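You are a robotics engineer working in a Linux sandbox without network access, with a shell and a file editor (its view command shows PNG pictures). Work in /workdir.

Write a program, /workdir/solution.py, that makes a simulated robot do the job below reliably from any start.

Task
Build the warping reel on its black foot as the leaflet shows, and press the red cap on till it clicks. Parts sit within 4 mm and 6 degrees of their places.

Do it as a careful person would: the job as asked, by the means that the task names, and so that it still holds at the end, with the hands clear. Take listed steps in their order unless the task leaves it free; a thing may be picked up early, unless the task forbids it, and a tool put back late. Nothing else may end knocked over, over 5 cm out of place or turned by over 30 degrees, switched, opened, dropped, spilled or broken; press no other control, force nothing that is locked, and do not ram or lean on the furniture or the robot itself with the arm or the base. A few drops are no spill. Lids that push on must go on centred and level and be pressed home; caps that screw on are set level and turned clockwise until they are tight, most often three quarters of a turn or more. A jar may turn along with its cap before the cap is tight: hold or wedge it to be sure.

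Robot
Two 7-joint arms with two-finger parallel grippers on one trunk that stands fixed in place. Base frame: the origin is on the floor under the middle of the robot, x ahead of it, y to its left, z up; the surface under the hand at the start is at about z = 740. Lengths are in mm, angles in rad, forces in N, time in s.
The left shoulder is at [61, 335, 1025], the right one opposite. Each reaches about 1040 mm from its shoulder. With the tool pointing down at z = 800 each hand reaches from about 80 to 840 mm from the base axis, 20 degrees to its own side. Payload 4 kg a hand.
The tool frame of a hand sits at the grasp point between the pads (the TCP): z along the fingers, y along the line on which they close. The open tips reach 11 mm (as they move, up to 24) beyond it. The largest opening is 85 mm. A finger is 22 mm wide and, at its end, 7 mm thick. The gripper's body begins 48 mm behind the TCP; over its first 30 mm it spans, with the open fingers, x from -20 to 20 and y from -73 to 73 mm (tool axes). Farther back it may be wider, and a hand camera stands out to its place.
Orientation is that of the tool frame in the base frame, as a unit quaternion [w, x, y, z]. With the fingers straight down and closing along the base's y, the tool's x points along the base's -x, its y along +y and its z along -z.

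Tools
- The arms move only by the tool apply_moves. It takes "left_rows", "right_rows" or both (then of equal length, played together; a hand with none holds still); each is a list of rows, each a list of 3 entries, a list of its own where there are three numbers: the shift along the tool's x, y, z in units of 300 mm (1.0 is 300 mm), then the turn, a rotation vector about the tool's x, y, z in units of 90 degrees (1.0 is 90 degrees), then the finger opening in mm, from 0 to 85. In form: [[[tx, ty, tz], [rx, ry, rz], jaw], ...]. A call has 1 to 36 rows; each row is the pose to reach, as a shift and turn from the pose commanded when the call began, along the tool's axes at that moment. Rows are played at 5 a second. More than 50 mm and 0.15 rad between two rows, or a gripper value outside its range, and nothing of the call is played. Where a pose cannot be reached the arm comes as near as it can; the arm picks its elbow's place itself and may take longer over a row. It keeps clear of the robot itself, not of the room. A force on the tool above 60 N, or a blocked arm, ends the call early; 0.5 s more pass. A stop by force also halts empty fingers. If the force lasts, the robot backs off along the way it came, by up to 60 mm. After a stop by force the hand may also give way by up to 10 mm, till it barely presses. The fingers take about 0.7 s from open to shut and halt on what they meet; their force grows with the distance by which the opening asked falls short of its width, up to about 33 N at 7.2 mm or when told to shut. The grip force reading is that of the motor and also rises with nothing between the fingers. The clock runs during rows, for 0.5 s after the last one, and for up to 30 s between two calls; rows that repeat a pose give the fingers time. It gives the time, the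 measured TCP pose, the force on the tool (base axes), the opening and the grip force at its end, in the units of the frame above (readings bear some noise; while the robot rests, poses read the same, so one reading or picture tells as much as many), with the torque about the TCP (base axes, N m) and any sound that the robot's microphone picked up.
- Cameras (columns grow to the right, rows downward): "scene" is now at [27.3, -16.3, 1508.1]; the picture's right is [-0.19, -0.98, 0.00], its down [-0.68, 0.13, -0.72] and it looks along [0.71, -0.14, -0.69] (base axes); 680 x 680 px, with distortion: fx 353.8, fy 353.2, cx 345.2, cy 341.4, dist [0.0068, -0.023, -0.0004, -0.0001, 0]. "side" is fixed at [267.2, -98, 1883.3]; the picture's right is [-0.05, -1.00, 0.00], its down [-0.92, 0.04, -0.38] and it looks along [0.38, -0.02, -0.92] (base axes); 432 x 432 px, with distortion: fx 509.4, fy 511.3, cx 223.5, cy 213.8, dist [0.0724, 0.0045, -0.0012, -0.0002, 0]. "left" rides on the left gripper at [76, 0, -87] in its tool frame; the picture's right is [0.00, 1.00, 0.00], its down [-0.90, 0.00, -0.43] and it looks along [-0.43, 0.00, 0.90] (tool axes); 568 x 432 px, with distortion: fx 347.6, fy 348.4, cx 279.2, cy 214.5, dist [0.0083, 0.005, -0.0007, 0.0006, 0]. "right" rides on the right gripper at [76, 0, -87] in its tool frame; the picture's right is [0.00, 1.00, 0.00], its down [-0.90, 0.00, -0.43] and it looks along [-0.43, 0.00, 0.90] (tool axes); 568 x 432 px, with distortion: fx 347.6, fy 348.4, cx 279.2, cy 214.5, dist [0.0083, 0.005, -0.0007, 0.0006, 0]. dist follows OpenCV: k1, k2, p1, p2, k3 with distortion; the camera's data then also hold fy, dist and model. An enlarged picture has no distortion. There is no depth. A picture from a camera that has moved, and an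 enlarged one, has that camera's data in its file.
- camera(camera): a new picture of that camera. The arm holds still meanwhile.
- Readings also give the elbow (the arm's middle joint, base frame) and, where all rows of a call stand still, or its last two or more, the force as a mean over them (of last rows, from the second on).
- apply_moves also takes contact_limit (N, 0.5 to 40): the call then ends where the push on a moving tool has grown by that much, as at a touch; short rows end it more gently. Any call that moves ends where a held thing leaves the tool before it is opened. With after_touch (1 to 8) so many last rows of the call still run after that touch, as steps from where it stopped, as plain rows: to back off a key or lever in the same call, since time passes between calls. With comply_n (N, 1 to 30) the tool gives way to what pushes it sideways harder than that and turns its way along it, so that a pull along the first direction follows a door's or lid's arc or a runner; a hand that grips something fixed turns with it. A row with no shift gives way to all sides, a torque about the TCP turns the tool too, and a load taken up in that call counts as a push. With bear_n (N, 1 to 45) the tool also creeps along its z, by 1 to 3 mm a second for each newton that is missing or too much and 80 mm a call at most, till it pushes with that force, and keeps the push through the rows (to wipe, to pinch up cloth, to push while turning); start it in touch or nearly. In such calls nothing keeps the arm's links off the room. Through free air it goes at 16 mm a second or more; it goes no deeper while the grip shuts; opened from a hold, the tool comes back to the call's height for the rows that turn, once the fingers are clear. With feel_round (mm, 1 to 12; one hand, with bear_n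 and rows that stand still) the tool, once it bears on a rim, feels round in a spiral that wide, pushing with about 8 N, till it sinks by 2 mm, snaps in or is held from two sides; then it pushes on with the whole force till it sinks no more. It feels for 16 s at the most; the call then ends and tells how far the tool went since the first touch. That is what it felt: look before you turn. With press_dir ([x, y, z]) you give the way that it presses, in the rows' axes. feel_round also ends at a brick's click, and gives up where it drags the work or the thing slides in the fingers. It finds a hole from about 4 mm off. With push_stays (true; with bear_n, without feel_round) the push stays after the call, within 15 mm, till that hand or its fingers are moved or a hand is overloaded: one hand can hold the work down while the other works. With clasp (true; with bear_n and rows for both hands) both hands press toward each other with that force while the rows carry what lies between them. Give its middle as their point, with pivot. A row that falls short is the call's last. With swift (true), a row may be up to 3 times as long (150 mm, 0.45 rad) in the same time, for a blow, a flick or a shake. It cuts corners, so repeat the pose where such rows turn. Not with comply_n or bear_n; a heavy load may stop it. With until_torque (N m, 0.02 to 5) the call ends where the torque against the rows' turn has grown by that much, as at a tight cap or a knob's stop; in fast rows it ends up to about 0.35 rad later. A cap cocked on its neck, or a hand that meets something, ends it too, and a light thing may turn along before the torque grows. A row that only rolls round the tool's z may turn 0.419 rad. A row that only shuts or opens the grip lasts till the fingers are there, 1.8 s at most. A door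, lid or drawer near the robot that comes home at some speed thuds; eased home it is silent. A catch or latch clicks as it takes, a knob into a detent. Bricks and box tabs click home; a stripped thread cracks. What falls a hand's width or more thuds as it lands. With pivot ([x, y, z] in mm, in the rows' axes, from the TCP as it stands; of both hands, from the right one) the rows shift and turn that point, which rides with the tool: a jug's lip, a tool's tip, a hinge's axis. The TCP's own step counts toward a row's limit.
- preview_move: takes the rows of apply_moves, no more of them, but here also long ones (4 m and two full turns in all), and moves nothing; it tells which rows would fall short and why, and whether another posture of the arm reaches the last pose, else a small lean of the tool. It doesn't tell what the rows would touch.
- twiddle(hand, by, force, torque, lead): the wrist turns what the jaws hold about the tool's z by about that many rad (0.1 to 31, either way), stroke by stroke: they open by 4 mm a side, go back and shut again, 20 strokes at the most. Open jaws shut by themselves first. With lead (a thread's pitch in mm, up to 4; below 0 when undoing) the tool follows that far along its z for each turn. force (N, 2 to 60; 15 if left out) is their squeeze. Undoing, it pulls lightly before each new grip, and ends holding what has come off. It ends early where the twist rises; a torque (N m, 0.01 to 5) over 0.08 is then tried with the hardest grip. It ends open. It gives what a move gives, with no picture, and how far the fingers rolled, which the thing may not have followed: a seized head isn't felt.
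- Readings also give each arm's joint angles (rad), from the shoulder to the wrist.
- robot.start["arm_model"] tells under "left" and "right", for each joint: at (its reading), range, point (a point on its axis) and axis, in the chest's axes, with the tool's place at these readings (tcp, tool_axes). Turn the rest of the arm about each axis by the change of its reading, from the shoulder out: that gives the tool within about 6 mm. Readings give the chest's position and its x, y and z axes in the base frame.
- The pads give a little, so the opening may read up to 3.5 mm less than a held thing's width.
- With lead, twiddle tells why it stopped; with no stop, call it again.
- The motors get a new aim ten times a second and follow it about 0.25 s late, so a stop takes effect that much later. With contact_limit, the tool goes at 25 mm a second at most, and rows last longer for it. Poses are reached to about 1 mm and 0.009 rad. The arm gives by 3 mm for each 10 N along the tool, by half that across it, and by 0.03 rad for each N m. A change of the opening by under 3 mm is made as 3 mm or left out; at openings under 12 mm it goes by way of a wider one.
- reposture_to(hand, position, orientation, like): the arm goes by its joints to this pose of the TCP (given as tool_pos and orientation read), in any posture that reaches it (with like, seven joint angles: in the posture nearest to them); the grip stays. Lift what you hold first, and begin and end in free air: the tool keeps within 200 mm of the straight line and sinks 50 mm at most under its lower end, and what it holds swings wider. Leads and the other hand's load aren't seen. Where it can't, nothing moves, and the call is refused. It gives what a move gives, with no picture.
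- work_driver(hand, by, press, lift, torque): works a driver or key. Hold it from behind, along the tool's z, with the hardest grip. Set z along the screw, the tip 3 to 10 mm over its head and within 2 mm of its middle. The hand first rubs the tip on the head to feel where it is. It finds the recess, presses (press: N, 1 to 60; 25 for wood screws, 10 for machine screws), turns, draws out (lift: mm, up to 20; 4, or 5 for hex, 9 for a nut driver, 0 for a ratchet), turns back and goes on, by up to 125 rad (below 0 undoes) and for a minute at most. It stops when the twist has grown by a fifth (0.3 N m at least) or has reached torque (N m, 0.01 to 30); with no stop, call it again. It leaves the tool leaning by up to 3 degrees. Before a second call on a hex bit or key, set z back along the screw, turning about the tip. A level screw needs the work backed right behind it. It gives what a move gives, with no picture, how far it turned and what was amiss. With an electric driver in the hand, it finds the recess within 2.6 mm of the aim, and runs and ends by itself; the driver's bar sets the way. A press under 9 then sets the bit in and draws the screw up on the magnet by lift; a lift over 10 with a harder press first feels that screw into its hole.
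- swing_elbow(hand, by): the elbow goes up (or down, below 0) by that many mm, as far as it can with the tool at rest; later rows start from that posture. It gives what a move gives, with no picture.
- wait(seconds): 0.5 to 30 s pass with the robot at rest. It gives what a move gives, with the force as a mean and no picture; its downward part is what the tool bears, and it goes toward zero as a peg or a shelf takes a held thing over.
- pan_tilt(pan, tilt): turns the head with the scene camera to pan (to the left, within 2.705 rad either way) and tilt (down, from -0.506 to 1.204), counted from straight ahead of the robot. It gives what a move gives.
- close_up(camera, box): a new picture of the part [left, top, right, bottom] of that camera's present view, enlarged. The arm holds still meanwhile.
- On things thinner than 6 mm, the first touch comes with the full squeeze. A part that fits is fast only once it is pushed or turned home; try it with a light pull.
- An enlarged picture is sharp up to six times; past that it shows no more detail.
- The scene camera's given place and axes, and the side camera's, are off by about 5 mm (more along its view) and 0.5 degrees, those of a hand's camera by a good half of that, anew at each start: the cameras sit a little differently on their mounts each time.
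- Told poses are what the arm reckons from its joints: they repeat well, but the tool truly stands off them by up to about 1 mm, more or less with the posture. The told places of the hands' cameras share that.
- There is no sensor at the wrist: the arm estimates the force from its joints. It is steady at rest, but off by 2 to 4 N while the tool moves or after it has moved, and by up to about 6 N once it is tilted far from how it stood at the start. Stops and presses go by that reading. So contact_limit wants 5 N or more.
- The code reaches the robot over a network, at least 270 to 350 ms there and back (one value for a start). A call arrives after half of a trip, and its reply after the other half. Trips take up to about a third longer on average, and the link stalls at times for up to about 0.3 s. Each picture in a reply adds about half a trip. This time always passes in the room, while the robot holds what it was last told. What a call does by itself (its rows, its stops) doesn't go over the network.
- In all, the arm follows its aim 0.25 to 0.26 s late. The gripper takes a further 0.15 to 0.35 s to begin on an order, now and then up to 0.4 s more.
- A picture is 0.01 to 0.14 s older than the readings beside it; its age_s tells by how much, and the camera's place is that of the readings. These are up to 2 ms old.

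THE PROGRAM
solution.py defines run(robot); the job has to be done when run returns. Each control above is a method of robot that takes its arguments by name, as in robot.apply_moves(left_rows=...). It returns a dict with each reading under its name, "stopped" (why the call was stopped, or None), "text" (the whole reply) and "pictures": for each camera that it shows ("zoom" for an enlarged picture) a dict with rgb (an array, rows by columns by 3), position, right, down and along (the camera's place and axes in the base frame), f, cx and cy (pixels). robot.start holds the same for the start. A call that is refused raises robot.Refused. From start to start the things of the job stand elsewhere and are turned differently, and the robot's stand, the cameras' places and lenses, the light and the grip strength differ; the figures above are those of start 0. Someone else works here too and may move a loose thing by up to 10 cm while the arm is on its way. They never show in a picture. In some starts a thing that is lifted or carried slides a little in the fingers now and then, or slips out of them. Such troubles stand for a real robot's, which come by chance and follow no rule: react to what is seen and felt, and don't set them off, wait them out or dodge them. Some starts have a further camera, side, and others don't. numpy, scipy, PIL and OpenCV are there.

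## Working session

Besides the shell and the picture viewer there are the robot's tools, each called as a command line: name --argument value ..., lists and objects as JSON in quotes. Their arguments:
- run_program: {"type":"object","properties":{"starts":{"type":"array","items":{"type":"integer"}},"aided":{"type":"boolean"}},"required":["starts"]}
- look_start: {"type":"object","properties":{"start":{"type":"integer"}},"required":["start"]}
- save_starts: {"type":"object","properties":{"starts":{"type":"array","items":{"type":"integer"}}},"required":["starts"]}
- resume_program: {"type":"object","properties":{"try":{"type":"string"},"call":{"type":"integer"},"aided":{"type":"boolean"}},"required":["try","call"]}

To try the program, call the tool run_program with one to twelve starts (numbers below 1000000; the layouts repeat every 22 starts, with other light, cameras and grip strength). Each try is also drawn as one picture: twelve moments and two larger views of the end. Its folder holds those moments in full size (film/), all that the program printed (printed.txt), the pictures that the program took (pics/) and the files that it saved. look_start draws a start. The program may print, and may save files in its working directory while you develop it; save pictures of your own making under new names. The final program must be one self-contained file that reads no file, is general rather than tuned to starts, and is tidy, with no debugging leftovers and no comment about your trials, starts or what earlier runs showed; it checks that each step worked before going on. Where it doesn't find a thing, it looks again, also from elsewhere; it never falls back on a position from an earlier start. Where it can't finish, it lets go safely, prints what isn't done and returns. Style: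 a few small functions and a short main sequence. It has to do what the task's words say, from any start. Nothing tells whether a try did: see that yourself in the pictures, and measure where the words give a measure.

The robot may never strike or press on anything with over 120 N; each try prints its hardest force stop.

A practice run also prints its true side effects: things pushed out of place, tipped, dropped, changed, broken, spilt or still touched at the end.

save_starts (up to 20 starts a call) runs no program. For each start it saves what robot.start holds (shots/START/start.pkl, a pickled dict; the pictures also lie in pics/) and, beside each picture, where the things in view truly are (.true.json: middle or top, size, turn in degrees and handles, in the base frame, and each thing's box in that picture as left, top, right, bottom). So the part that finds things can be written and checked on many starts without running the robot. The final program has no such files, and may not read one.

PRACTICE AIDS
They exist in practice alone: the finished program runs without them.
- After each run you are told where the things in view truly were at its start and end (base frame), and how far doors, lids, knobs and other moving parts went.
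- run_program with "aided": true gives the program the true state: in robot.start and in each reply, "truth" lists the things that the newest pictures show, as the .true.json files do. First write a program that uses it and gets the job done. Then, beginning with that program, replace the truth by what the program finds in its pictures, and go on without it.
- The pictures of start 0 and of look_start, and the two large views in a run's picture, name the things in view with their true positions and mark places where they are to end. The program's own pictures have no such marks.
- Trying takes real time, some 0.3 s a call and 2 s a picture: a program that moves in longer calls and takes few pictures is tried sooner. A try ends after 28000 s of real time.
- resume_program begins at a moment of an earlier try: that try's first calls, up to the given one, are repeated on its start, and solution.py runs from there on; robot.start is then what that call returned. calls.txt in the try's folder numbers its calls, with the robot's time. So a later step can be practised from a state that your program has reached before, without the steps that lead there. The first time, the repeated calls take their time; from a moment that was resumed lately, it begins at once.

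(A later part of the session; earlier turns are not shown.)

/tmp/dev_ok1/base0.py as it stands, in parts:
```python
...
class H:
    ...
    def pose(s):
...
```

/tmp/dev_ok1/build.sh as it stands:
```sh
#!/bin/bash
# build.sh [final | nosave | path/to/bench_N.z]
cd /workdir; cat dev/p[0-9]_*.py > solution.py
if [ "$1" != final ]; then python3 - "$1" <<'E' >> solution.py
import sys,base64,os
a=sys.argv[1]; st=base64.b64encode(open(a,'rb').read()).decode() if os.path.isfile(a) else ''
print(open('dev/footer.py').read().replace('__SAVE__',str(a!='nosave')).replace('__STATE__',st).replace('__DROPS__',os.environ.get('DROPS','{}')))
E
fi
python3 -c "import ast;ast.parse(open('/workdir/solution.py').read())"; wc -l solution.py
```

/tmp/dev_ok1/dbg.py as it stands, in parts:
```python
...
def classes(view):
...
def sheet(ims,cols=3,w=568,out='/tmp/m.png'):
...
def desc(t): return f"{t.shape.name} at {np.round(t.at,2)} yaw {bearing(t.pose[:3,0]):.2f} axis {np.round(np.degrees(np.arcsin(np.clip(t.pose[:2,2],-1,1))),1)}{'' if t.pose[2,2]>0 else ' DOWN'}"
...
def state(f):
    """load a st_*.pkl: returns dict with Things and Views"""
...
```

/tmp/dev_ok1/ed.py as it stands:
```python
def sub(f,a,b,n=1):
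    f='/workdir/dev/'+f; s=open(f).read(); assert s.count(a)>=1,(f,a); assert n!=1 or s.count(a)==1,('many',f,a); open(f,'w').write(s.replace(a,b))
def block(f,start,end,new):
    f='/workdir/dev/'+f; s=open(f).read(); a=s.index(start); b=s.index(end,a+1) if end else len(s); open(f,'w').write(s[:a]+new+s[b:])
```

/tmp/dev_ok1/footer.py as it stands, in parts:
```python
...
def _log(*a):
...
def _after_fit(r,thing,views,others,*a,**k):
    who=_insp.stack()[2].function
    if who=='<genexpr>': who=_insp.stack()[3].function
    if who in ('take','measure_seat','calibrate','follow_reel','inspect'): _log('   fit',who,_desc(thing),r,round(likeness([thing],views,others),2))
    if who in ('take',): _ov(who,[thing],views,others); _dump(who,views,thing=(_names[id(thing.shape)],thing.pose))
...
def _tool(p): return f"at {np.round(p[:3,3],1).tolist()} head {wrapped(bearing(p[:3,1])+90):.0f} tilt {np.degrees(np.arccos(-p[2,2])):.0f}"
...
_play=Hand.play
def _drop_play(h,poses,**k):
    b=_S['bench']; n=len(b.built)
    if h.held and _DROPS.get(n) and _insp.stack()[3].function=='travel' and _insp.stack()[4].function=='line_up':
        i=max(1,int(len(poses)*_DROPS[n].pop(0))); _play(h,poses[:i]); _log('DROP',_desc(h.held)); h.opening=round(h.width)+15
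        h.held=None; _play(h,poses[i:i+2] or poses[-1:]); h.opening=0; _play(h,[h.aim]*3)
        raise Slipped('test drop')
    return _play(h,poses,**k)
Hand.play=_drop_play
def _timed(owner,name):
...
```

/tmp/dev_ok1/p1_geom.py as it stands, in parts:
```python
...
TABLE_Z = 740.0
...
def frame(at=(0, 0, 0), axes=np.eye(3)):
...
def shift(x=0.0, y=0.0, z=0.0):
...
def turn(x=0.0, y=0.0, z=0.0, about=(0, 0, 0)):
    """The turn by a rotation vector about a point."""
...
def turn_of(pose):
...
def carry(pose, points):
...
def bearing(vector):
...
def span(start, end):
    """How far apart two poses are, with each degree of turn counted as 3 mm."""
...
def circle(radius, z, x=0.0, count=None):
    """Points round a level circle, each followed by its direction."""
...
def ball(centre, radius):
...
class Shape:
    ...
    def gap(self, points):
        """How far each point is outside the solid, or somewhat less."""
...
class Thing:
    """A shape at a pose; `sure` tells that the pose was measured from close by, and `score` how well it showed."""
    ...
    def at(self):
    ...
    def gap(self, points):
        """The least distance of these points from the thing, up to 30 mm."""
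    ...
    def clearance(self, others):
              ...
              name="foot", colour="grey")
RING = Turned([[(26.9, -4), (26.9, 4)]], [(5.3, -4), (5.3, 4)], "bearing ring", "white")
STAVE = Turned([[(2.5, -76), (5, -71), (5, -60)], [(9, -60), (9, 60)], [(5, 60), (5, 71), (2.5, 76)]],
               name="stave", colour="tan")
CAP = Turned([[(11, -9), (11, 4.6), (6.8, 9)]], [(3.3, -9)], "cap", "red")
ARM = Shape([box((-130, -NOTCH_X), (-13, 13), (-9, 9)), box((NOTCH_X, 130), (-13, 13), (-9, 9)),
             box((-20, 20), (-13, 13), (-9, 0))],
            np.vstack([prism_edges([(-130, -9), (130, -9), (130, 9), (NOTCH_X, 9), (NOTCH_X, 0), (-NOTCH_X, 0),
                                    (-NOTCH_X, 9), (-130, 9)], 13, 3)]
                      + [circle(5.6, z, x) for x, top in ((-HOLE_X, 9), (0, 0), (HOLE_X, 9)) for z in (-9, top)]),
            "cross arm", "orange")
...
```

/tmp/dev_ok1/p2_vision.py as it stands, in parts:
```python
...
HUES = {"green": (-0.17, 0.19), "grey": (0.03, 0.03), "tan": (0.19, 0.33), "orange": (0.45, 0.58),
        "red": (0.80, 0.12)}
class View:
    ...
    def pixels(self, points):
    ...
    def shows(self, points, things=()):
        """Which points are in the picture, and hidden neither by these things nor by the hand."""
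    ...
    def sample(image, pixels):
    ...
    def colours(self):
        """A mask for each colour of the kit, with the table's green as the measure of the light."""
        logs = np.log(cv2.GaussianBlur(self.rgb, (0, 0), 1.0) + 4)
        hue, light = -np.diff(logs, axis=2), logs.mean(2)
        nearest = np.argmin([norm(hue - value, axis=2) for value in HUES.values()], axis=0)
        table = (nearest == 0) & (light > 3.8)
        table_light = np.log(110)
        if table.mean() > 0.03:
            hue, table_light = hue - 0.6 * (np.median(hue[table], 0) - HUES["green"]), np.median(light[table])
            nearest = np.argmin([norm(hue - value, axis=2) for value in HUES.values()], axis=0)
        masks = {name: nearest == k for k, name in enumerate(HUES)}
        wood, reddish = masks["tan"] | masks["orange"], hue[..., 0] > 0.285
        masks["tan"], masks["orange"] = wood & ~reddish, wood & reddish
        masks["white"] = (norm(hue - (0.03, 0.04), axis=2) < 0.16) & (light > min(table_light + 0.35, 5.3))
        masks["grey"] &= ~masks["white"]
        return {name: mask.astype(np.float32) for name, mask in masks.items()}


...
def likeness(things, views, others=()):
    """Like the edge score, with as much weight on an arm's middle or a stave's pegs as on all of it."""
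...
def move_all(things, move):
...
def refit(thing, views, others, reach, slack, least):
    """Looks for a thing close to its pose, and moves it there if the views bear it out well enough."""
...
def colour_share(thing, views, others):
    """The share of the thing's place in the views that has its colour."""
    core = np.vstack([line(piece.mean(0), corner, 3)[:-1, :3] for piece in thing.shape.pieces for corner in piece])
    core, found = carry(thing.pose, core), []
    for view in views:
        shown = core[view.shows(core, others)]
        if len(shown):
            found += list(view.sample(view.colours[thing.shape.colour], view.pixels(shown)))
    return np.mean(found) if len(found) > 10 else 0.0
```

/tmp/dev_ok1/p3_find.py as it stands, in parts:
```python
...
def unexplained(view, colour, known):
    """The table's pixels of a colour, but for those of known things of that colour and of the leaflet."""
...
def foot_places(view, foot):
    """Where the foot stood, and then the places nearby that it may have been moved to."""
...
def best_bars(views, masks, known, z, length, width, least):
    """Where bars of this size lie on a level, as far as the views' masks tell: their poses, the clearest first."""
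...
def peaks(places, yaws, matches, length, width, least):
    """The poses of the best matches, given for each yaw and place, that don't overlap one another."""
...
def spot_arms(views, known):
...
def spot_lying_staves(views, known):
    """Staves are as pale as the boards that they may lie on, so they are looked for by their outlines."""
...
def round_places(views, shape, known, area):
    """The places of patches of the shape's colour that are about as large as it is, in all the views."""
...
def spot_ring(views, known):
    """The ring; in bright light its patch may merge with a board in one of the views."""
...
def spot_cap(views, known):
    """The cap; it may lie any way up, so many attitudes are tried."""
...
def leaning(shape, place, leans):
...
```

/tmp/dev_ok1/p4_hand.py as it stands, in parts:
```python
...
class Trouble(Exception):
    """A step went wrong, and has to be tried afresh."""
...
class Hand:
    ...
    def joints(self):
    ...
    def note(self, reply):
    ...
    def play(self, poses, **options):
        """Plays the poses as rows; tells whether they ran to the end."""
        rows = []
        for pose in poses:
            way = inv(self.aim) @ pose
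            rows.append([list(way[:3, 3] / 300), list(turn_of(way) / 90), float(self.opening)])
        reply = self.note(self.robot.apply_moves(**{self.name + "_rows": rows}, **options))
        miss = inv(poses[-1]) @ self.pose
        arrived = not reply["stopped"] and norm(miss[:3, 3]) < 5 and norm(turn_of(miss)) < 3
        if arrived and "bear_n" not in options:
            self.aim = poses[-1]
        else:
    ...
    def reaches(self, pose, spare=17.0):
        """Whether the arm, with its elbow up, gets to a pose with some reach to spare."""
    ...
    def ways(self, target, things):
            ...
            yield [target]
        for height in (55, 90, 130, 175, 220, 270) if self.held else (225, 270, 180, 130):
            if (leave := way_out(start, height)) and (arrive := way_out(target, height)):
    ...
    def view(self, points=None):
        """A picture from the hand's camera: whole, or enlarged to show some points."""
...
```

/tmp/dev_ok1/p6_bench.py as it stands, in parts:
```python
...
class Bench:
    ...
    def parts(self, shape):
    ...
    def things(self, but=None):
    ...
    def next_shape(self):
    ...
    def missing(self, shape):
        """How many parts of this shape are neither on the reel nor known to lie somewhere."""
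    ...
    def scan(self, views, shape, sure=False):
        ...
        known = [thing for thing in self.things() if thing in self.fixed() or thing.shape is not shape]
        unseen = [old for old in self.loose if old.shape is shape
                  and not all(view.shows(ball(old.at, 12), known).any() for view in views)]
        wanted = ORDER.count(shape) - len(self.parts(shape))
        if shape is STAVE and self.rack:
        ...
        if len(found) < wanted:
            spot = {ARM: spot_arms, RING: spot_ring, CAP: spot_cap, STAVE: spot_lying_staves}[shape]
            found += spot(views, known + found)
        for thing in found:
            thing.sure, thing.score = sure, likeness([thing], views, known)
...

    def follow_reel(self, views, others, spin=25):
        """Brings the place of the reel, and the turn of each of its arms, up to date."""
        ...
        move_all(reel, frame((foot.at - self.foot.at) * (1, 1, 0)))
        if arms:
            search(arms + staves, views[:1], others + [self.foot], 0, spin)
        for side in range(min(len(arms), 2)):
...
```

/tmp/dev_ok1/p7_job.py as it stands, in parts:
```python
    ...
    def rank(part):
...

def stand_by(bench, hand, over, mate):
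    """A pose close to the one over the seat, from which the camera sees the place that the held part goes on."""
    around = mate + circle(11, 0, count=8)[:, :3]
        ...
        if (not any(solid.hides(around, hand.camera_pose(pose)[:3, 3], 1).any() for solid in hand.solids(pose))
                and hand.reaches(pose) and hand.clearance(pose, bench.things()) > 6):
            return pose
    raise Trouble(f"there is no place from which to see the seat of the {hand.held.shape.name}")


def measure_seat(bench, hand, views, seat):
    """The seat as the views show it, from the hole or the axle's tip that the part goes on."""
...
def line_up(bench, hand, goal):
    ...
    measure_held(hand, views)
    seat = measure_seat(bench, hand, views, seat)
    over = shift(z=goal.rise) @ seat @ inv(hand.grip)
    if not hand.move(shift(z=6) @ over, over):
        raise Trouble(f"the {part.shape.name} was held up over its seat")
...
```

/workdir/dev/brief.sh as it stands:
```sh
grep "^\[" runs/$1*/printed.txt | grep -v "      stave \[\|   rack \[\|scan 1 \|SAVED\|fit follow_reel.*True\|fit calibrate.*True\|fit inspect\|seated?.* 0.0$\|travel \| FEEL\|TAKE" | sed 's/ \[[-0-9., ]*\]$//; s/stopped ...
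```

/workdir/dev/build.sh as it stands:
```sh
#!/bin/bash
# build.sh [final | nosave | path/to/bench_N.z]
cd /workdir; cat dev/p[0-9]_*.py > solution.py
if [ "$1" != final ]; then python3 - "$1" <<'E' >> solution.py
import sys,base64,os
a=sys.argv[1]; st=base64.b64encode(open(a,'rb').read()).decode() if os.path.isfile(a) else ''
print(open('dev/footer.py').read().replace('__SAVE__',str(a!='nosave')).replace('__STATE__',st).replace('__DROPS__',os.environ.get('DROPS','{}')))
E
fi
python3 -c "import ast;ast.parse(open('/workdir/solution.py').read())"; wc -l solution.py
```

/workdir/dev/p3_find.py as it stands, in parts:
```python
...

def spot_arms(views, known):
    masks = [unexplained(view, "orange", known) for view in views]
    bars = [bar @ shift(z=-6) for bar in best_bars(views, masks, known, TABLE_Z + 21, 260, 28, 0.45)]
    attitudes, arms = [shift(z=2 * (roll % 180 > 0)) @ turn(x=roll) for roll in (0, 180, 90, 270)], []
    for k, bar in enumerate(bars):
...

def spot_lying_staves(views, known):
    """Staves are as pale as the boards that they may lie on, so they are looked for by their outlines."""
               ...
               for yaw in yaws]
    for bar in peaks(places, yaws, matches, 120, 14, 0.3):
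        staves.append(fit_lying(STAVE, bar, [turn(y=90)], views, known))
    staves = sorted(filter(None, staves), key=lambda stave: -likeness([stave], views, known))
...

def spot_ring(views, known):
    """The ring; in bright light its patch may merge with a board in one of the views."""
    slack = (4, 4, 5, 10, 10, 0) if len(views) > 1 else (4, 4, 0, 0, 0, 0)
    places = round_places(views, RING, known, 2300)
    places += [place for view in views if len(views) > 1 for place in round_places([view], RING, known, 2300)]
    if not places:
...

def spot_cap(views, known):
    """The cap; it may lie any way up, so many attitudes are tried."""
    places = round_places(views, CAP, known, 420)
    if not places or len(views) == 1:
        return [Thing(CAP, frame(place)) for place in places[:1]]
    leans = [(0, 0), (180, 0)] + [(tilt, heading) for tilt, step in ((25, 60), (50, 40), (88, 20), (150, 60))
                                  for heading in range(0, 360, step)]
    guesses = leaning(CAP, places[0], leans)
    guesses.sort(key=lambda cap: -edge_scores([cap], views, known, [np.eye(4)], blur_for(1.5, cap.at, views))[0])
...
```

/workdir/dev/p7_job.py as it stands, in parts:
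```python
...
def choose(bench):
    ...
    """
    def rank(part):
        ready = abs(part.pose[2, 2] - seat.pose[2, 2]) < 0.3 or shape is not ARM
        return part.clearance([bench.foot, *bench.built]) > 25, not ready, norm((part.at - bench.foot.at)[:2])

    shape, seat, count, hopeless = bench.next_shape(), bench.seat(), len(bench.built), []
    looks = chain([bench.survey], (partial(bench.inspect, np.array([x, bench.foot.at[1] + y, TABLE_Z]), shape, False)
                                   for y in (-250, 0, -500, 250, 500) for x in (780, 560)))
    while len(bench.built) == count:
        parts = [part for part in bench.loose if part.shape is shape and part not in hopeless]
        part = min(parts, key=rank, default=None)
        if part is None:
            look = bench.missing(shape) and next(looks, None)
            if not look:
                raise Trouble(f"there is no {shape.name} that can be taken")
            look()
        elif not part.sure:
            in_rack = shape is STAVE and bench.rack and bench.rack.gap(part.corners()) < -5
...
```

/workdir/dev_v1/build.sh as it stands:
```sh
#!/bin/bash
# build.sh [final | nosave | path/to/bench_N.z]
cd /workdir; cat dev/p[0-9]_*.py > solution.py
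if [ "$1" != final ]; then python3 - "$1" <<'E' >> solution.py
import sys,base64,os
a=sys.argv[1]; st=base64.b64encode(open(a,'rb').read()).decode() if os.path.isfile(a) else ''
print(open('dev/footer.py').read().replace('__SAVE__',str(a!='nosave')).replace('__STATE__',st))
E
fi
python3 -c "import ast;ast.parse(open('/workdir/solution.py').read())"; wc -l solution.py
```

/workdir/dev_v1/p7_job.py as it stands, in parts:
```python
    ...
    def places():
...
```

```bash
cd /workdir/dev; python3 - <<'E'
from ed import *
block('p6_bench.py','    def follow_reel','        if arms:\n','''    def follow_foot(self, view, others):
        """Brings the place of the reel up to date, unless the hand hides the foot."""
        reel = [self.foot, *self.built]
        if view.hand and self.next_shape() is STAVE and view.shows(carry(self.foot.pose, FOOT_RIM), reel + others).mean() < 0.3:
            return
        for place in foot_places(view, self.foot):
            foot, *built = (Thing(thing.shape, frame(place - self.foot.at) @ thing.pose) for thing in reel)
            if refit(foot, [view], others + built, 12, (3, 3, 0, 0, 0, 0), 0.42):
                return move_all(reel, frame((foot.at - self.foot.at) * (1, 1, 0)))
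        raise Trouble("the foot is not where it was")

    def follow_reel(self, views, others, spin=25):
        """Brings the place of the reel, and the turn of each of its arms, up to date."""
        reel, arms, staves = [self.foot, *self.built], self.parts(ARM), self.parts(STAVE)
        self.follow_foot(views[0], others)
''')
sub('p1_geom.py','RING = Turned','FOOT_RIM = circle(78, 13)[:, :3]\nRING = Turned')
sub('p7_job.py','def stand_by(bench, hand, over, mate):\n    """A pose close to the one over the seat, from which the camera sees the place that the held part goes on."""',
 'def stand_by(bench, hand, over, mate):\n    """A pose close to the one over the seat, and not yet tried, from which the camera sees what the part goes on."""')
sub('p7_job.py','''                and hand.reaches(pose) and hand.clearance(pose, bench.things()) > 6):
            return pose''','''                and hand.reaches(pose) and hand.clearance(pose, bench.things()) > 6
                and all(span(tried, pose) > 20 for tried in bench.balked)):
            bench.balked.append(pose)
            return pose''')
sub('p7_job.py','''    seat = measure_seat(bench, hand, views, seat)
    over''','''    seat = measure_seat(bench, hand, views, seat)
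    bench.balked.clear()
    over''')
sub('footer.py',"if who in ('take','measure_seat','calibrate','follow_reel','inspect')","if who in ('take','measure_seat','calibrate','follow_foot','inspect')")
sub('footer.py',"if h.held and _DROPS.get(n) and _insp.stack()[3].function=='travel' and _insp.stack()[4].function=='line_up':","if h.held and _DROPS.get(n) and {'travel','line_up'}<={f.function for f in _insp.stack()}:")
sub('footer.py',"    return _play(h,poses,**k)\n","""    ok=_play(h,poses,**k)
    if not ok and not h.readings['stopped']:
        m=inv(poses[-1])@h.pose; _log('   MISSED',h.name,np.round(m[:3,3],1),np.round(turn_of(m),1),h.joints.tolist(),_tool(poses[-1]),len(poses),h.readings['text'][:300].replace('\\n',' | '))
    return ok
""")
E
sed -i 's/follow_reel\.\*True/follow_foot.*True/' brief.sh
cd ..; DROPS='{7:[0.5],9:[0.5]}' dev/build.sh runs/018_start4/bench_245.z
```

```text
1893 solution.py
```

resume_program --try "018_start4" --call 245 --aided true

```text
start 4: the program ran to its end; ended at 702 s after 50 calls; force stops 0; side effects: none; picture: runs/019_start4/film.png
truly, at the start (base frame, mm): reel foot middle [668.0, 32.0, 841.0], turned -169.0 degrees; cross arm middle [708.0, 211.0, 755.0], turned 4.0 degrees; cross arm middle [704.0, 267.0, 755.0], turned 4.0 degrees; cross arm middle [700.0, 323.0, 755.0], turned 4.0 degrees; cross arm middle [696.0, 379.0, 755.0], turned 4.0 degrees; reel stave middle [733.0, -242.0, 824.0], turned -101.0 degrees; reel stave middle [722.0, -301.0, 824.0], turned -101.0 degrees; reel stave middle [790.0, -253.0, 824.0], turned -101.0 degrees; reel stave middle [779.0, -312.0, 824.0], turned -101.0 degrees; white bearing ring middle [620.0, -218.0, 750.0], turned 111.0 degrees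; red end cap middle [594.0, -327.0, 753.0], turned -116.0 degrees; stave rack middle [718.0, -270.0, 752.0], turned -101.0 degrees
truly, at the end (base frame, mm): reel foot middle [668.0, 32.0, 841.0], turned -169.0 degrees; cross arm middle [669.0, 33.0, 783.0], turned -68.0 degrees; cross arm middle [668.0, 32.0, 783.0], turned 22.0 degrees; cross arm middle [698.0, 218.0, 755.0], turned -11.0 degrees; cross arm middle [470.0, 199.0, 870.0], turned -90.0 degrees; reel stave middle [711.0, -74.0, 852.0], turned -79.0 degrees; reel stave middle [775.0, 76.0, 852.0], turned -57.0 degrees; reel stave middle [626.0, 139.0, 852.0], turned -90.0 degrees; reel stave middle [562.0, -11.0, 852.0], turned -98.0 degrees; white bearing ring middle [669.0, 32.0, 770.0], turned 173.0 degrees; red end cap middle [595.0, -327.0, 753.0], turned -116.0 degrees; arm board middle [702.0, 295.0, 743.0], turned -86.0 degrees
.1]
[637s #269]    SOUND 'heard' thud ['heard: thud']
[640s #270] TROUBLE test drop
[642s #271] SAVED 7 built
test drop
[646s #273]    fit follow_foot foot [667.0, 31.1, 740.0] yaw 0.0 lean [0.0, -0.0] True 0.65
[646s #273]    seated? cross arm [666.6, 33.8, 799.2] yaw -60.3 lean [0.3, -0.2] 0.42 0.52
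[646s #273] scan 1 cross arm 
[646s #273]       cross arm [695.7, 375.5, 755.0] yaw 4.1 lean [-0.0, 0.0] DOWN False 0.84
[646s #273]       cross arm [697.2, 215.8, 755.0] yaw -10.9 lean [0.0, -0.0] False 0.76
[646s #273]    CPU scan 2.3
[646s #273] scan 1 bearing ring 
[646s #273] scan 1 cap 
[646s #273]       cap [593.3, -321.1, 751.0] yaw 0.0 lean [0.0, 0.0] False 0.74
[646s #273] scan 1 stave 
[646s #273]       rack [714.4, -266.6, 740.0] yaw -10.6 lean [0.0, -0.0] False 0.78
[659s #277]    fit inspect rack [714.4, -266.6, 740.0] yaw -10.6 lean [0.0, -0.0] False 0.0
[659s #277]    seated? cross arm [668.2, 31.9, 799.6] yaw -68.3 lean [-0.4, -0.3] 0.44 0.31
[659s #277] scan 2 cross arm sure
[659s #277]       cross arm [695.3, 378.4, 755.3] yaw 4.0 lean [0.3, 0.7] DOWN True 0.85
[659s #277]    CPU scan 3.0
[659s #277] TAKE cross arm [695.3, 378.4, 755.3] yaw 4.0 lean [0.3, 0.7] DOWN at [640.1, 374.4, 770.8] head 4 tilt 52
[668s #279]    fit take cross arm [695.6, 378.1, 755.0] yaw 4.2 lean [0.0, 0.6] DOWN True 0.92
[679s #285] took left 25.8 at [640.3, 374.0, 815.8] head 4 tilt 52 [-0.236, 0.817, -0.218, 2.22, -0.131, -0.801, 0.236]
[688s #288] held cross arm [468.2, 201.3, 895.9] yaw -146.8 lean [0.4, 89.5] DOWN moved [0.5 1.5 0.1] [-0.2  0.  -0.2] 0.89
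[694s #293]    stopped: stopped in row 18 (left hand): the force on the tool changed by as much as was asked; the commanded pose now l
[702s #295] TAKE cross arm [470.4, 200.1, 870.0] yaw 90.0 lean [0.0, 90.0] at [470.4, 203.5, 972.9] head 90 tilt 35
[702s #295] TROUBLE there is no free way for the left hand
[702s #295]    travel left [] now 1.5 [0.723, 0.695, 0.012, 1.386, 0.476, 1.536, 0.724]
[702s #295] took left 38.1 at [469.4, 162.9, 950.3] head -90 tilt 38 [0.723, 0.695, 0.012, 1.386, 0.476, 1.536, 0.724]
there is no free way for the left hand
[702s #295] TROUBLE there is no free way for the left hand
[702s #295]    travel left [] now 1.5 [0.723, 0.695, 0.012, 1.386, 0.476, 1.536, 0.724]
there is no free way for the left hand
[702s #295] TROUBLE there is no free way for the left hand
[702s #295]    travel left [] now 1.5 [0.723, 0.695, 0.012, 1.386, 0.476, 1.536, 0.724]
[702s #295] END wall 871 cpu 23
```

```bash
cd /workdir; grep -v "scan 1 \|rack \[" runs/019_start4/printed.txt | head -40 | cut -c1-700
```

```text
[590s #249]    MISSED left [ 4.6 -0.4 -3.2] [ 0.1  1.  -0.3] [0.597, 0.482, 0.581, 1.805, -0.478, 0.454, 0.267] at [627.7, 244.1, 935.1] head -1 tilt 28 5 time: 590.5 | left_tool_pos: [630.3, 244.5, 940.1] | left_orientation: [0.003, 0.968, -0.009, 0.25] | left_ft_force: [-0.7, -1.0, 1.1] | left_moment: [0.16, 0.01, 0.2] | left_gripper_width: 38.1 | left_grasp_force: 0.0 | left_joint angles: [0.597, 0.482, 0.581, 1.805, -0.478, 0.454, 0.267] | left_elbow: [227.9, 224
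[590s #249] TROUBLE the left hand was held up on its way
the left hand was held up on its way
[599s #252]    fit follow_foot foot [667.0, 31.2, 740.0] yaw 0.0 lean [0.0, -0.0] True 0.65
[599s #252]    seated? cross arm [666.7, 33.7, 799.3] yaw -60.6 lean [0.1, -0.0] 0.42 0.53
[599s #252]       cross arm [695.8, 375.4, 755.0] yaw 4.1 lean [-0.0, 0.0] DOWN False 0.85
[599s #252]       cross arm [699.4, 319.9, 755.0] yaw 4.2 lean [0.0, 0.0] False 0.8
[599s #252]    CPU scan 2.6
[599s #252]    CPU find_rack 1.5
[599s #252]       cap [593.4, -321.0, 751.0] yaw 0.0 lean [0.0, 0.0] False 0.73
[610s #256]    seated? cross arm [667.0, 36.4, 799.8] yaw -71.6 lean [-0.6, 0.4] 0.49 0.22
[610s #256] scan 2 cross arm sure
[610s #256]       cross arm [695.5, 378.1, 755.8] yaw 4.2 lean [-0.0, -0.1] DOWN True 0.88
[610s #256]       cross arm [699.3, 322.4, 755.6] yaw 4.2 lean [-0.1, -0.6] True 0.81
[610s #256]    CPU scan 4.1
[610s #256] TAKE cross arm [699.3, 322.4, 755.6] yaw 4.2 lean [-0.1, -0.6] at [646.4, 318.4, 773.7] head 4 tilt 35
[617s #258]    fit take cross arm [699.2, 322.5, 755.4] yaw 4.2 lean [-0.1, -0.5] True 0.85
[632s #267] took left 25.8 at [646.2, 318.9, 819.2] head 4 tilt 35 [0.187, 0.684, 0.18, 1.991, 0.117, -0.14, -0.272]
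[637s #268] DROP cross arm [704.8, 249.3, 969.2] yaw -13.9 lean [-0.2, -0.1]
[637s #269]    SOUND 'heard' thud ['heard: thud']
[640s #270] TROUBLE test drop
[642s #271] SAVED 7 built
test drop
[646s #273]    fit follow_foot foot [667.0, 31.1, 740.0] yaw 0.0 lean [0.0, -0.0] True 0.65
[646s #273]    seated? cross arm [666.6, 33.8, 799.2] yaw -60.3 lean [0.3, -0.2] 0.42 0.52
[646s #273]       cross arm [695.7, 375.5, 755.0] yaw 4.1 lean [-0.0, 0.0] DOWN False 0.84
[646s #273]       cross arm [697.2, 215.8, 755.0] yaw -10.9 lean [0.0, -0.0] False 0.76
[646s #273]    CPU scan 2.3
[646s #273]       cap [593.3, -321.1, 751.0] yaw 0.0 lean [0.0, 0.0] False 0.74
[659s #277]    seated? cross arm [668.2, 31.9, 799.6] yaw -68.3 lean [-0.4, -0.3] 0.44 0.31
[659s #277] scan 2 cross arm sure
[659s #277]       cross arm [695.3, 378.4, 755.3] yaw 4.0 lean [0.3, 0.7] DOWN True 0.85
[659s #277]    CPU scan 3.0
[659s #277] TAKE cross arm [695.3, 378.4, 755.3] yaw 4.0 lean [0.3, 0.7] DOWN at [640.1, 374.4, 770.8] head 4 tilt 52
[668s #279]    fit take cross arm [695.6, 378.1, 755.0] yaw 4.2 lean [0.0, 0.6] DOWN True 0.92
[679s #285] took left 25.8 at [640.3, 374.0, 815.8] head 4 tilt 52 [-0.236, 0.817, -0.218, 2.22, -0.131, -0.801, 0.236]
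[688s #288] held cross arm [468.2, 201.3, 895.9] yaw -146.8 lean [0.4, 89.5] DOWN moved [0.5 1.5 0.1] [-0.2  0.  -0.2] 0.89
[694s #293]    stopped: stopped in row 18 (left hand): the force on the tool changed by as much as was asked; the commanded pose now l
[702s #295] TAKE cross arm [470.4, 200.1, 870.0] yaw 90.0 lean [0.0, 90.0] at [470.4, 203.5, 972.9] head 90 tilt 35
[702s #295] TROUBLE there is no free way for the left hand
```

View /workdir/runs/019_start4/film.png

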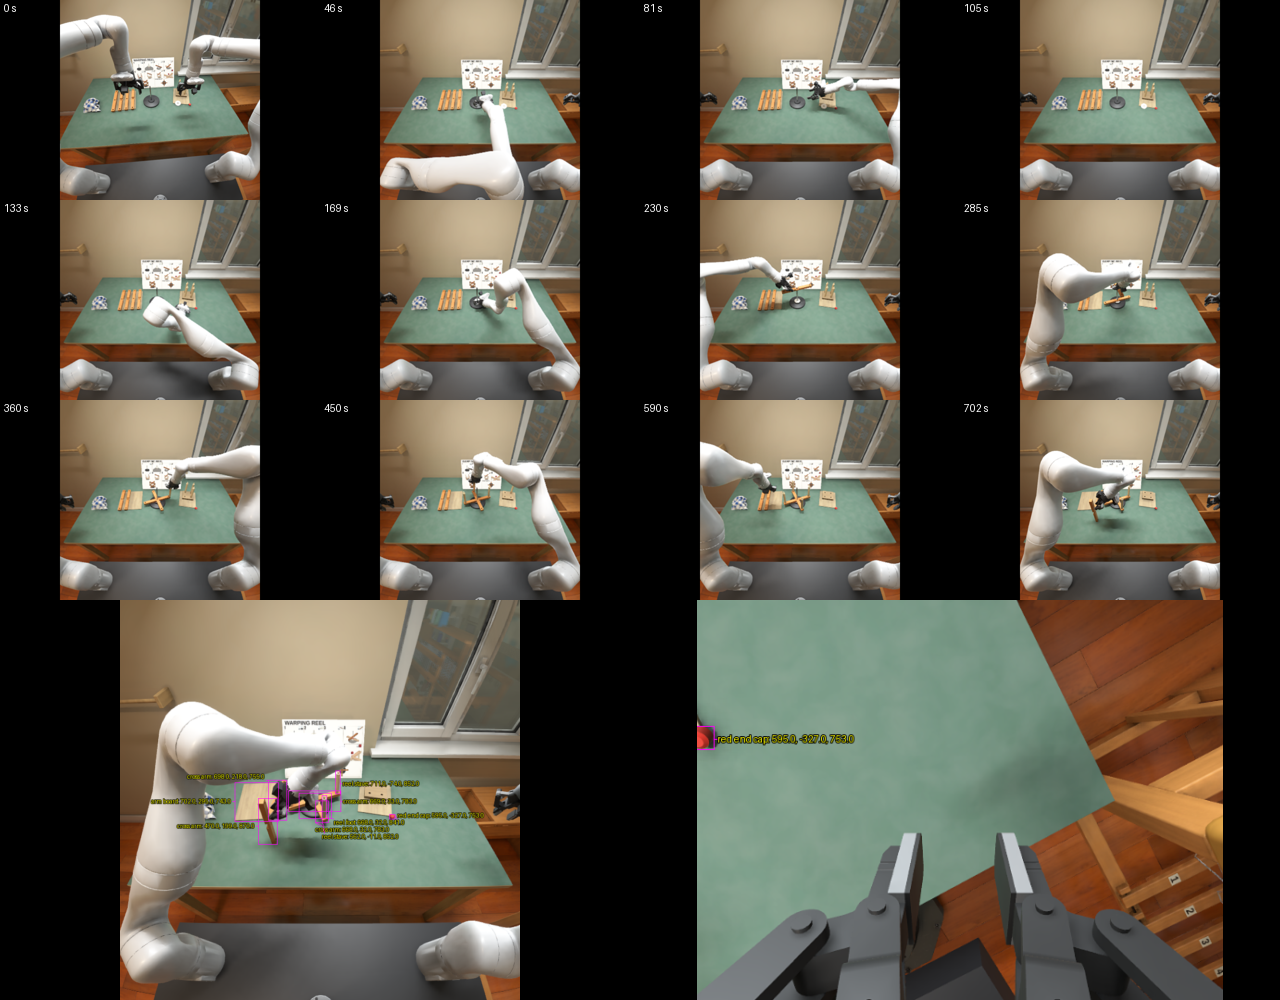

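View /workdir/runs/019_start4/ov_277_scan.jpg

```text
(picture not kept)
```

```bash
cd /workdir; cat dev/env.py; cat > /tmp/a.py <<'E'
exec(open('/workdir/dev/env.py').read())
d=state('/workdir/runs/019_start4/st_277_scan_ARM.pkl'); views=d['views']; known=d['fixed']+[t for t in d['loose'] if t.shape is not ARM]
masks=[unexplained(v,'orange',known) for v in views]
bars=best_bars(views,masks,known,TABLE_Z+21,260,28,0.2)
for b in bars: print(b[:3,3],bearing(b[:3,0]))
sheet([classes(v) for v in views]+[cv2.cvtColor((m*255).astype(np.uint8),8) for m in masks],2)
E
python3 /tmp/a.py
```

```text
import glob
for _f in sorted(glob.glob('/workdir/dev/p[0-9]_*.py'))+['/workdir/dev/dbg.py']: exec(compile(open(_f).read(),_f,'exec'))
[697.37 376.32 761.  ] 5.0
[587.37 338.32 761.  ] 22.5
[701.37 218.32 761.  ] -9.999999999999998
[553.37 392.32 761.  ] -12.499999999999998
[853.37 386.32 761.  ] 2.5
[541.37 356.32 761.  ] 7.499999999999999
[ 761.37 -125.68  761.  ] 0.0
[553.37 502.32 761.  ] 0.0
```

View /tmp/m.png

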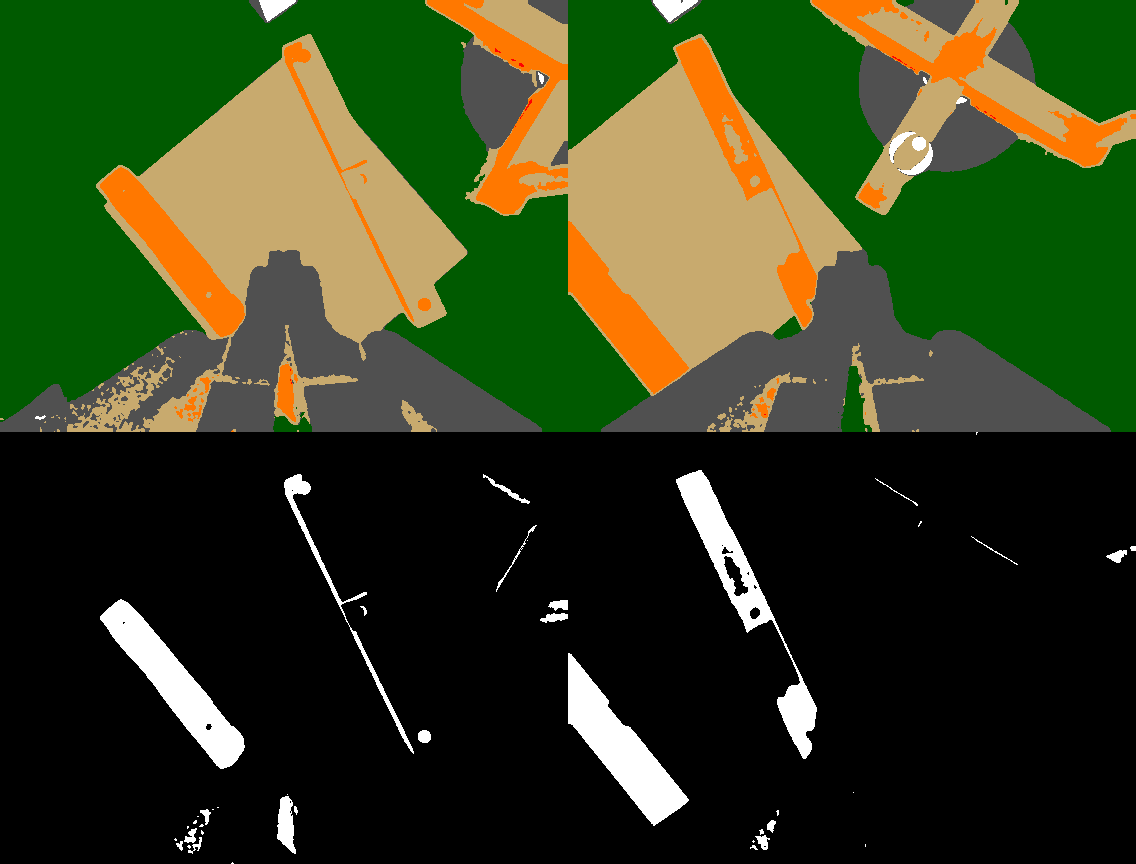

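```bash
cd /workdir; cat > /tmp/a.py <<'E'
exec(open('/workdir/dev/env.py').read())
d=state('/workdir/runs/019_start4/st_277_scan_ARM.pkl'); views=d['views']
v=views[0]; L=np.log(cv2.GaussianBlur(v.rgb,(0,0),1)+4); h=-np.diff(L,axis=2)
for n,(x,y) in dict(arm1=(320,100),arm2=(400,250),armB=(150,230),board=(250,150),board2=(430,250),board3=(200,200),green=(150,80)).items(): print(n,v.rgb[y,x],h[y,x])
# statistics over all dumps: hue of arm tops vs board
import collections
for f in sorted(glob.glob('/workdir/runs/0*/st_*scan_ARM.pkl')):
    try: d=state(f)
    except Exception as e: continue
    if len(d['views'])<2 or not d['truth']: continue
    out=[]
    for v in d['views']:
        L=np.log(cv2.GaussianBlur(v.rgb,(0,0),1)+4); h=-np.diff(L,axis=2)
        g=np.median(h[v.colours['green']>0],0); h=h-0.6*(g-HUES['green'])
        arms=[t for t in d['loose'] if t.shape is ARM]
        P=[];Q=[]
        for a in arms:
            P+=list(carry(a.pose,[(x,0,9*np.sign(a.pose[2,2])) for x in (-90,-60,-30,30,60,90)]))
        if not P: continue
        P=np.array(P); P=P[v.shows(P,d['fixed'])]
        if len(P):
            H=v.sample(h.astype(np.float32),v.pixels(P)); C=v.sample(v.rgb,v.pixels(P)); k=H[:,0].argmin()
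            t=h[(v.colours['tan']>0)]
            out.append(f"arm min {H[k]} {C[k].round()} med {np.median(H,0)} tan {np.median(t,0)}")
    for o in out: print(f[14:38],o)
E
python3 /tmp/a.py
```

```text
arm1 [255.   202.78 139.69] [0.22 0.37]
arm2 [255.   216.02 158.98] [0.16 0.31]
armB [254.94 183.88 110.06] [0.33 0.48]
board [224.   191.   148.81] [0.15 0.25]
board2 [238.62 203.55 159.42] [0.16 0.24]
board3 [236.88 201.94 156.94] [0.16 0.25]
green [121.8  148.55 124.47] [-0.19  0.17]
011_start1/st_084_scan_A arm min [0.37 0.41] [227. 155. 102.] med [0.42 0.51] tan [0.2  0.29]
011_start1/st_084_scan_A arm min [0.41 0.5 ] [216. 142.  86.] med [0.45 0.59] tan [0.2 0.3]
013_start12/st_061_scan_ arm min [0.37 0.37] [183. 123.  81.] med [0.45 0.54] tan [0.19 0.29]
013_start12/st_061_scan_ arm min [0.4  0.46] [132.  86.  52.] med [0.48 0.63] tan [0.2 0.3]
016_start2/st_079_scan_A arm min [0.39 0.41] [186. 120.  76.] med [0.47 0.54] tan [0.19 0.29]
016_start2/st_079_scan_A arm min [0.41 0.44] [175. 112.  70.] med [0.49 0.62] tan [0.21 0.31]
016_start2/st_120_scan_A arm min [0.39 0.4 ] [174. 112.  71.] med [0.46 0.55] tan [0.19 0.29]
016_start2/st_120_scan_A arm min [0.41 0.41] [177. 112.  72.] med [0.49 0.64] tan [0.21 0.31]
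016_start2/st_140_scan_A arm min [0.37 0.39] [61. 39. 24.] med [0.46 0.55] tan [0.19 0.29]
016_start2/st_140_scan_A arm min [0.41 0.43] [184. 116.  73.] med [0.49 0.64] tan [0.21 0.32]
016_start2/st_150_scan_A arm min [0.39 0.4 ] [176. 113.  73.] med [0.46 0.56] tan [0.19 0.29]
016_start2/st_150_scan_A arm min [0.41 0.43] [178. 113.  71.] med [0.49 0.64] tan [0.21 0.31]
016_start2/st_159_scan_A arm min [0.37 0.43] [48. 29. 16.] med [0.46 0.56] tan [0.19 0.29]
016_start2/st_159_scan_A arm min [0.42 0.43] [184. 116.  73.] med [0.49 0.63] tan [0.21 0.32]
016_start2/st_169_scan_A arm min [0.11 0.2 ] [30. 26. 20.] med [0.46 0.55] tan [0.19 0.29]
016_start2/st_169_scan_A arm min [0.42 0.42] [182. 115.  73.] med [0.49 0.64] tan [0.21 0.32]
016_start2/st_178_scan_A arm min [0.31 0.34] [37. 25. 16.] med [0.46 0.55] tan [0.19 0.29]
016_start2/st_178_scan_A arm min [0.42 0.43] [176. 111.  70.] med [0.49 0.63] tan [0.21 0.32]
016_start2/st_190_scan_A arm min [0.39 0.4 ] [182. 118.  75.] med [0.46 0.57] tan [0.19 0.29]
016_start2/st_190_scan_A arm min [0.42 0.43] [168. 105.  66.] med [0.49 0.64] tan [0.21 0.32]
016_start2/st_201_scan_A arm min [0.38 0.39] [167. 109.  71.] med [0.46 0.56] tan [0.19 0.29]
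016_start2/st_201_scan_A arm min [0.42 0.43] [173. 109.  68.] med [0.49 0.64] tan [0.21 0.32]
016_start2/st_220_scan_A arm min [0.37 0.39] [70. 45. 29.] med [0.46 0.55] tan [0.19 0.29]
016_start2/st_220_scan_A arm min [0.42 0.43] [171. 109.  68.] med [0.49 0.64] tan [0.21 0.32]
017_start3/st_064_scan_A arm min [0.35 0.35] [189. 131.  90.] med [0.43 0.51] tan [0.17 0.27]
017_start3/st_064_scan_A arm min [0.43 0.49] [183. 118.  71.] med [0.47 0.59] tan [0.18 0.29]
018_start4/st_065_scan_A arm min [0.2  0.31] [255. 209. 153.] med [0.38 0.49] tan [0.17 0.28]
018_start4/st_065_scan_A arm min [0.35 0.42] [255. 178. 118.] med [0.41 0.58] tan [0.16 0.28]
018_start4/st_260_scan_A arm min [0.14 0.14] [47. 40. 36.] med [0.37 0.43] tan [0.15 0.26]
018_start4/st_260_scan_A arm min [0.39 0.46] [222. 148.  93.] med [0.41 0.54] tan [0.16 0.27]
019_start4/st_256_scan_A arm min [0.15 0.27] [255. 219. 167.] med [0.29 0.39] tan [0.14 0.25]
019_start4/st_256_scan_A arm min [0.25 0.49] [255. 196. 120.] med [0.33 0.52] tan [0.16 0.27]
019_start4/st_277_scan_A arm min [0.12 0.29] [252. 222. 168.] med [0.2  0.37] tan [0.15 0.26]
019_start4/st_277_scan_A arm min [0.25 0.35] [255. 196. 140.] med [0.3 0.5] tan [0.16 0.28]
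```

```bash
cd /workdir/dev; python3 - <<'E'
from ed import *
sub('p2_vision.py' if 'reddish = masks' in open('p2_vision.py').read() else 'p1_geom.py','''        wood, reddish = masks["tan"] | masks["orange"], hue[..., 0] > 0.285
        masks["tan"], masks["orange"] = wood & ~reddish, wood & reddish
''','''        wood = masks["wood"] = masks["tan"] | masks["orange"]
        reddish = (hue[..., 0] > 0.285) | ((logs[..., 0] > np.log(252)) & (hue[..., 1] > 0.285))
        masks["tan"], masks["orange"] = wood & ~reddish, wood & reddish
''')
sub('p2_vision.py','''    core, found = carry(thing.pose, core), []
''','''    core, found, colour = carry(thing.pose, core), [], "wood" if thing.shape in (ARM, STAVE) else thing.shape.colour
''')
sub('p2_vision.py','view.colours[thing.shape.colour], view.pixels(shown)','view.colours[colour], view.pixels(shown)')
block('p3_find.py','def spot_arms','    attitudes, arms','''def spot_arms(views, known, earlier):
    """The arms, looked for along orange bars and where they were seen earlier."""
    masks = [unexplained(view, "orange", known) for view in views]
    bars = [bar @ shift(z=-6) for bar in best_bars(views, masks, known, TABLE_Z + 21, 260, 28, 0.45)]
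    bars += [shift(*arm.at[:2], TABLE_Z + 15) @ turn(z=bearing(arm.pose[:3, 0])) for arm in earlier
             if all(Thing(ARM, bar).gap([arm.at]) > 4 for bar in bars)]
''')
sub('p6_bench.py','''        unseen = [old for old in self.loose if old.shape is shape
                  and not all(view.shows(ball(old.at, 12), known).any() for view in views)]
''','''        earlier = [old for old in self.loose if old.shape is shape]
        unseen = [old for old in earlier if not all(view.shows(ball(old.at, 12), known).any() for view in views)]
''')
sub('p6_bench.py','''            spot = {ARM: spot_arms, RING: spot_ring, CAP: spot_cap, STAVE: spot_lying_staves}[shape]
            found += spot(views, known + found)
''','''            spot = {ARM: spot_arms, RING: spot_ring, CAP: spot_cap, STAVE: spot_lying_staves}[shape]
            found += spot(views, known + found, [old for old in earlier if old not in unseen])
''')
sub('p3_find.py','def spot_lying_staves(views, known):','def spot_lying_staves(views, known, earlier):')
sub('p3_find.py','''    for bar in peaks(places, yaws, matches, 120, 14, 0.3):
''','''    bars = [shift(*stave.at[:2], TABLE_Z + 12) @ turn(z=bearing(stave.pose[:3, 2])) for stave in earlier
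            if abs(stave.pose[2, 2]) < 0.7]
    for bar in bars + peaks(places, yaws, matches, 120, 14, 0.3):
''')
sub('p3_find.py','def spot_ring(views, known):','def spot_ring(views, known, earlier):')
sub('p3_find.py','''    places = round_places(views, RING, known, 2300)
''','''    places = round_places(views, RING, known, 2300) + [ring.at for ring in earlier]
''')
sub('p3_find.py','def spot_cap(views, known):','def spot_cap(views, known, earlier):')
sub('p3_find.py','''    places = round_places(views, CAP, known, 420)
    if not places or len(views) == 1:
        return [Thing(CAP, frame(place)) for place in places[:1]]
''','''    places = round_places(views, CAP, known, 420)
    if len(views) == 1 or not places + earlier:
        return [Thing(CAP, frame(place)) for place in places[:1]]
''')
sub('p3_find.py','guesses = leaning(CAP, places[0], leans)','guesses = leaning(CAP, places[0] if places else earlier[0].at, leans)')
sub('p4_hand.py','''        miss = inv(poses[-1]) @ self.pose
        arrived''','''        if not (reply["stopped"] or options) and span(poses[-1], self.pose) > 5:
            self.note(self.robot.wait(seconds=0.5))
        miss = inv(poses[-1]) @ self.pose
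        arrived''')
sub('p4_hand.py','(55, 90, 130, 175, 220, 270) if self.held else (225, 270, 180, 130)','(55, 90, 130, 175, 220, 270) if self.held else (225, 270, 180, 130, 310)')
block('p7_job.py','    def rank(part):','        elif not part.sure','''    def rank(part):
        wrong_way_up = shape is ARM and abs(part.pose[2, 2] - seat.pose[2, 2]) > 0.3
        return part.clearance([bench.foot, *bench.built]) > 25, wrong_way_up, norm((part.at - bench.foot.at)[:2])

    shape, seat, count, hopeless = bench.next_shape(), bench.seat(), len(bench.built), []
    looks = chain([bench.survey], (partial(bench.inspect, np.array([x, bench.foot.at[1] + y, TABLE_Z]), shape, False)
                                   for y in (-250, 0, -500, 250, 500) for x in (780, 560)))
    while len(bench.built) == count:
        parts = [part for part in bench.loose if part.shape is shape and part not in hopeless]
        part = min(parts, key=rank, default=None)
        if (part is None or all(rank(part)[:2])) and bench.missing(shape) and (look := next(looks, None)):
            look()
        elif part is None:
            raise Trouble(f"there is no {shape.name} that can be taken")
''')
E
cat > /tmp/a.py <<'E'
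exec(open('/workdir/dev/env.py').read())
d=state('/workdir/runs/019_start4/st_277_scan_ARM.pkl'); views=d['views']; known=d['fixed']+[t for t in d['loose'] if t.shape is not ARM]
for e in ([],[t for t in d['loose'] if t.shape is ARM]):
    print([desc(t)+str(round(likeness([t],views,known),2)) for t in spot_arms(views,known,e)])
sheet([classes(v) for v in views],2)
E
python3 /tmp/a.py; sed -n 278,286p p3_find.py >/dev/null; grep -n "def at_height" -A8 p4_hand.py
```

```text
['cross arm at [697.97 217.62 754.96] yaw -10.79 axis [-0.1  0.3]0.8', 'cross arm at [695.31 378.43 755.28] yaw 4.05 axis [0.3 0.7] DOWN0.85']
['cross arm at [697.97 217.62 754.96] yaw -10.79 axis [-0.1  0.3]0.8', 'cross arm at [695.31 378.43 755.28] yaw 4.05 axis [0.3 0.7] DOWN0.85']
172:    def at_height(self, pose, height):
173-        """The pose with its lowest point this high over the table, drawn in as far as the arm's reach requires."""
174-        rise = TABLE_Z + height - min(solid.lowest() for solid in self.solids(pose))
175-        pose = shift(z=rise if self.held else max(rise, 0)) @ pose
176-        inward = unit((self.shoulder - pose[:3, 3] + WRIST_BEHIND * pose[:3, 2]) * (1, 1, 0))
177-        drawn = (frame(inward * way) @ pose for way in range(0, 200, 10))
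178-        return next((near for near in drawn if self.reaches(near)), pose)
179-
180-    def ways(self, target, things):
```

```bash
cd /workdir; DROPS='{0:[0.6],4:[0.5],9:[0.4]}' dev/build.sh; timeout 300 python3 dev/mock.py 5 | tail -3
```

```text
1900 solution.py
start 5 foot [671. -93.] [4, 4, 1, 1] True
     calib least 0.68 49
   built 10 yaw -65 robot s 430 cpu 16
```

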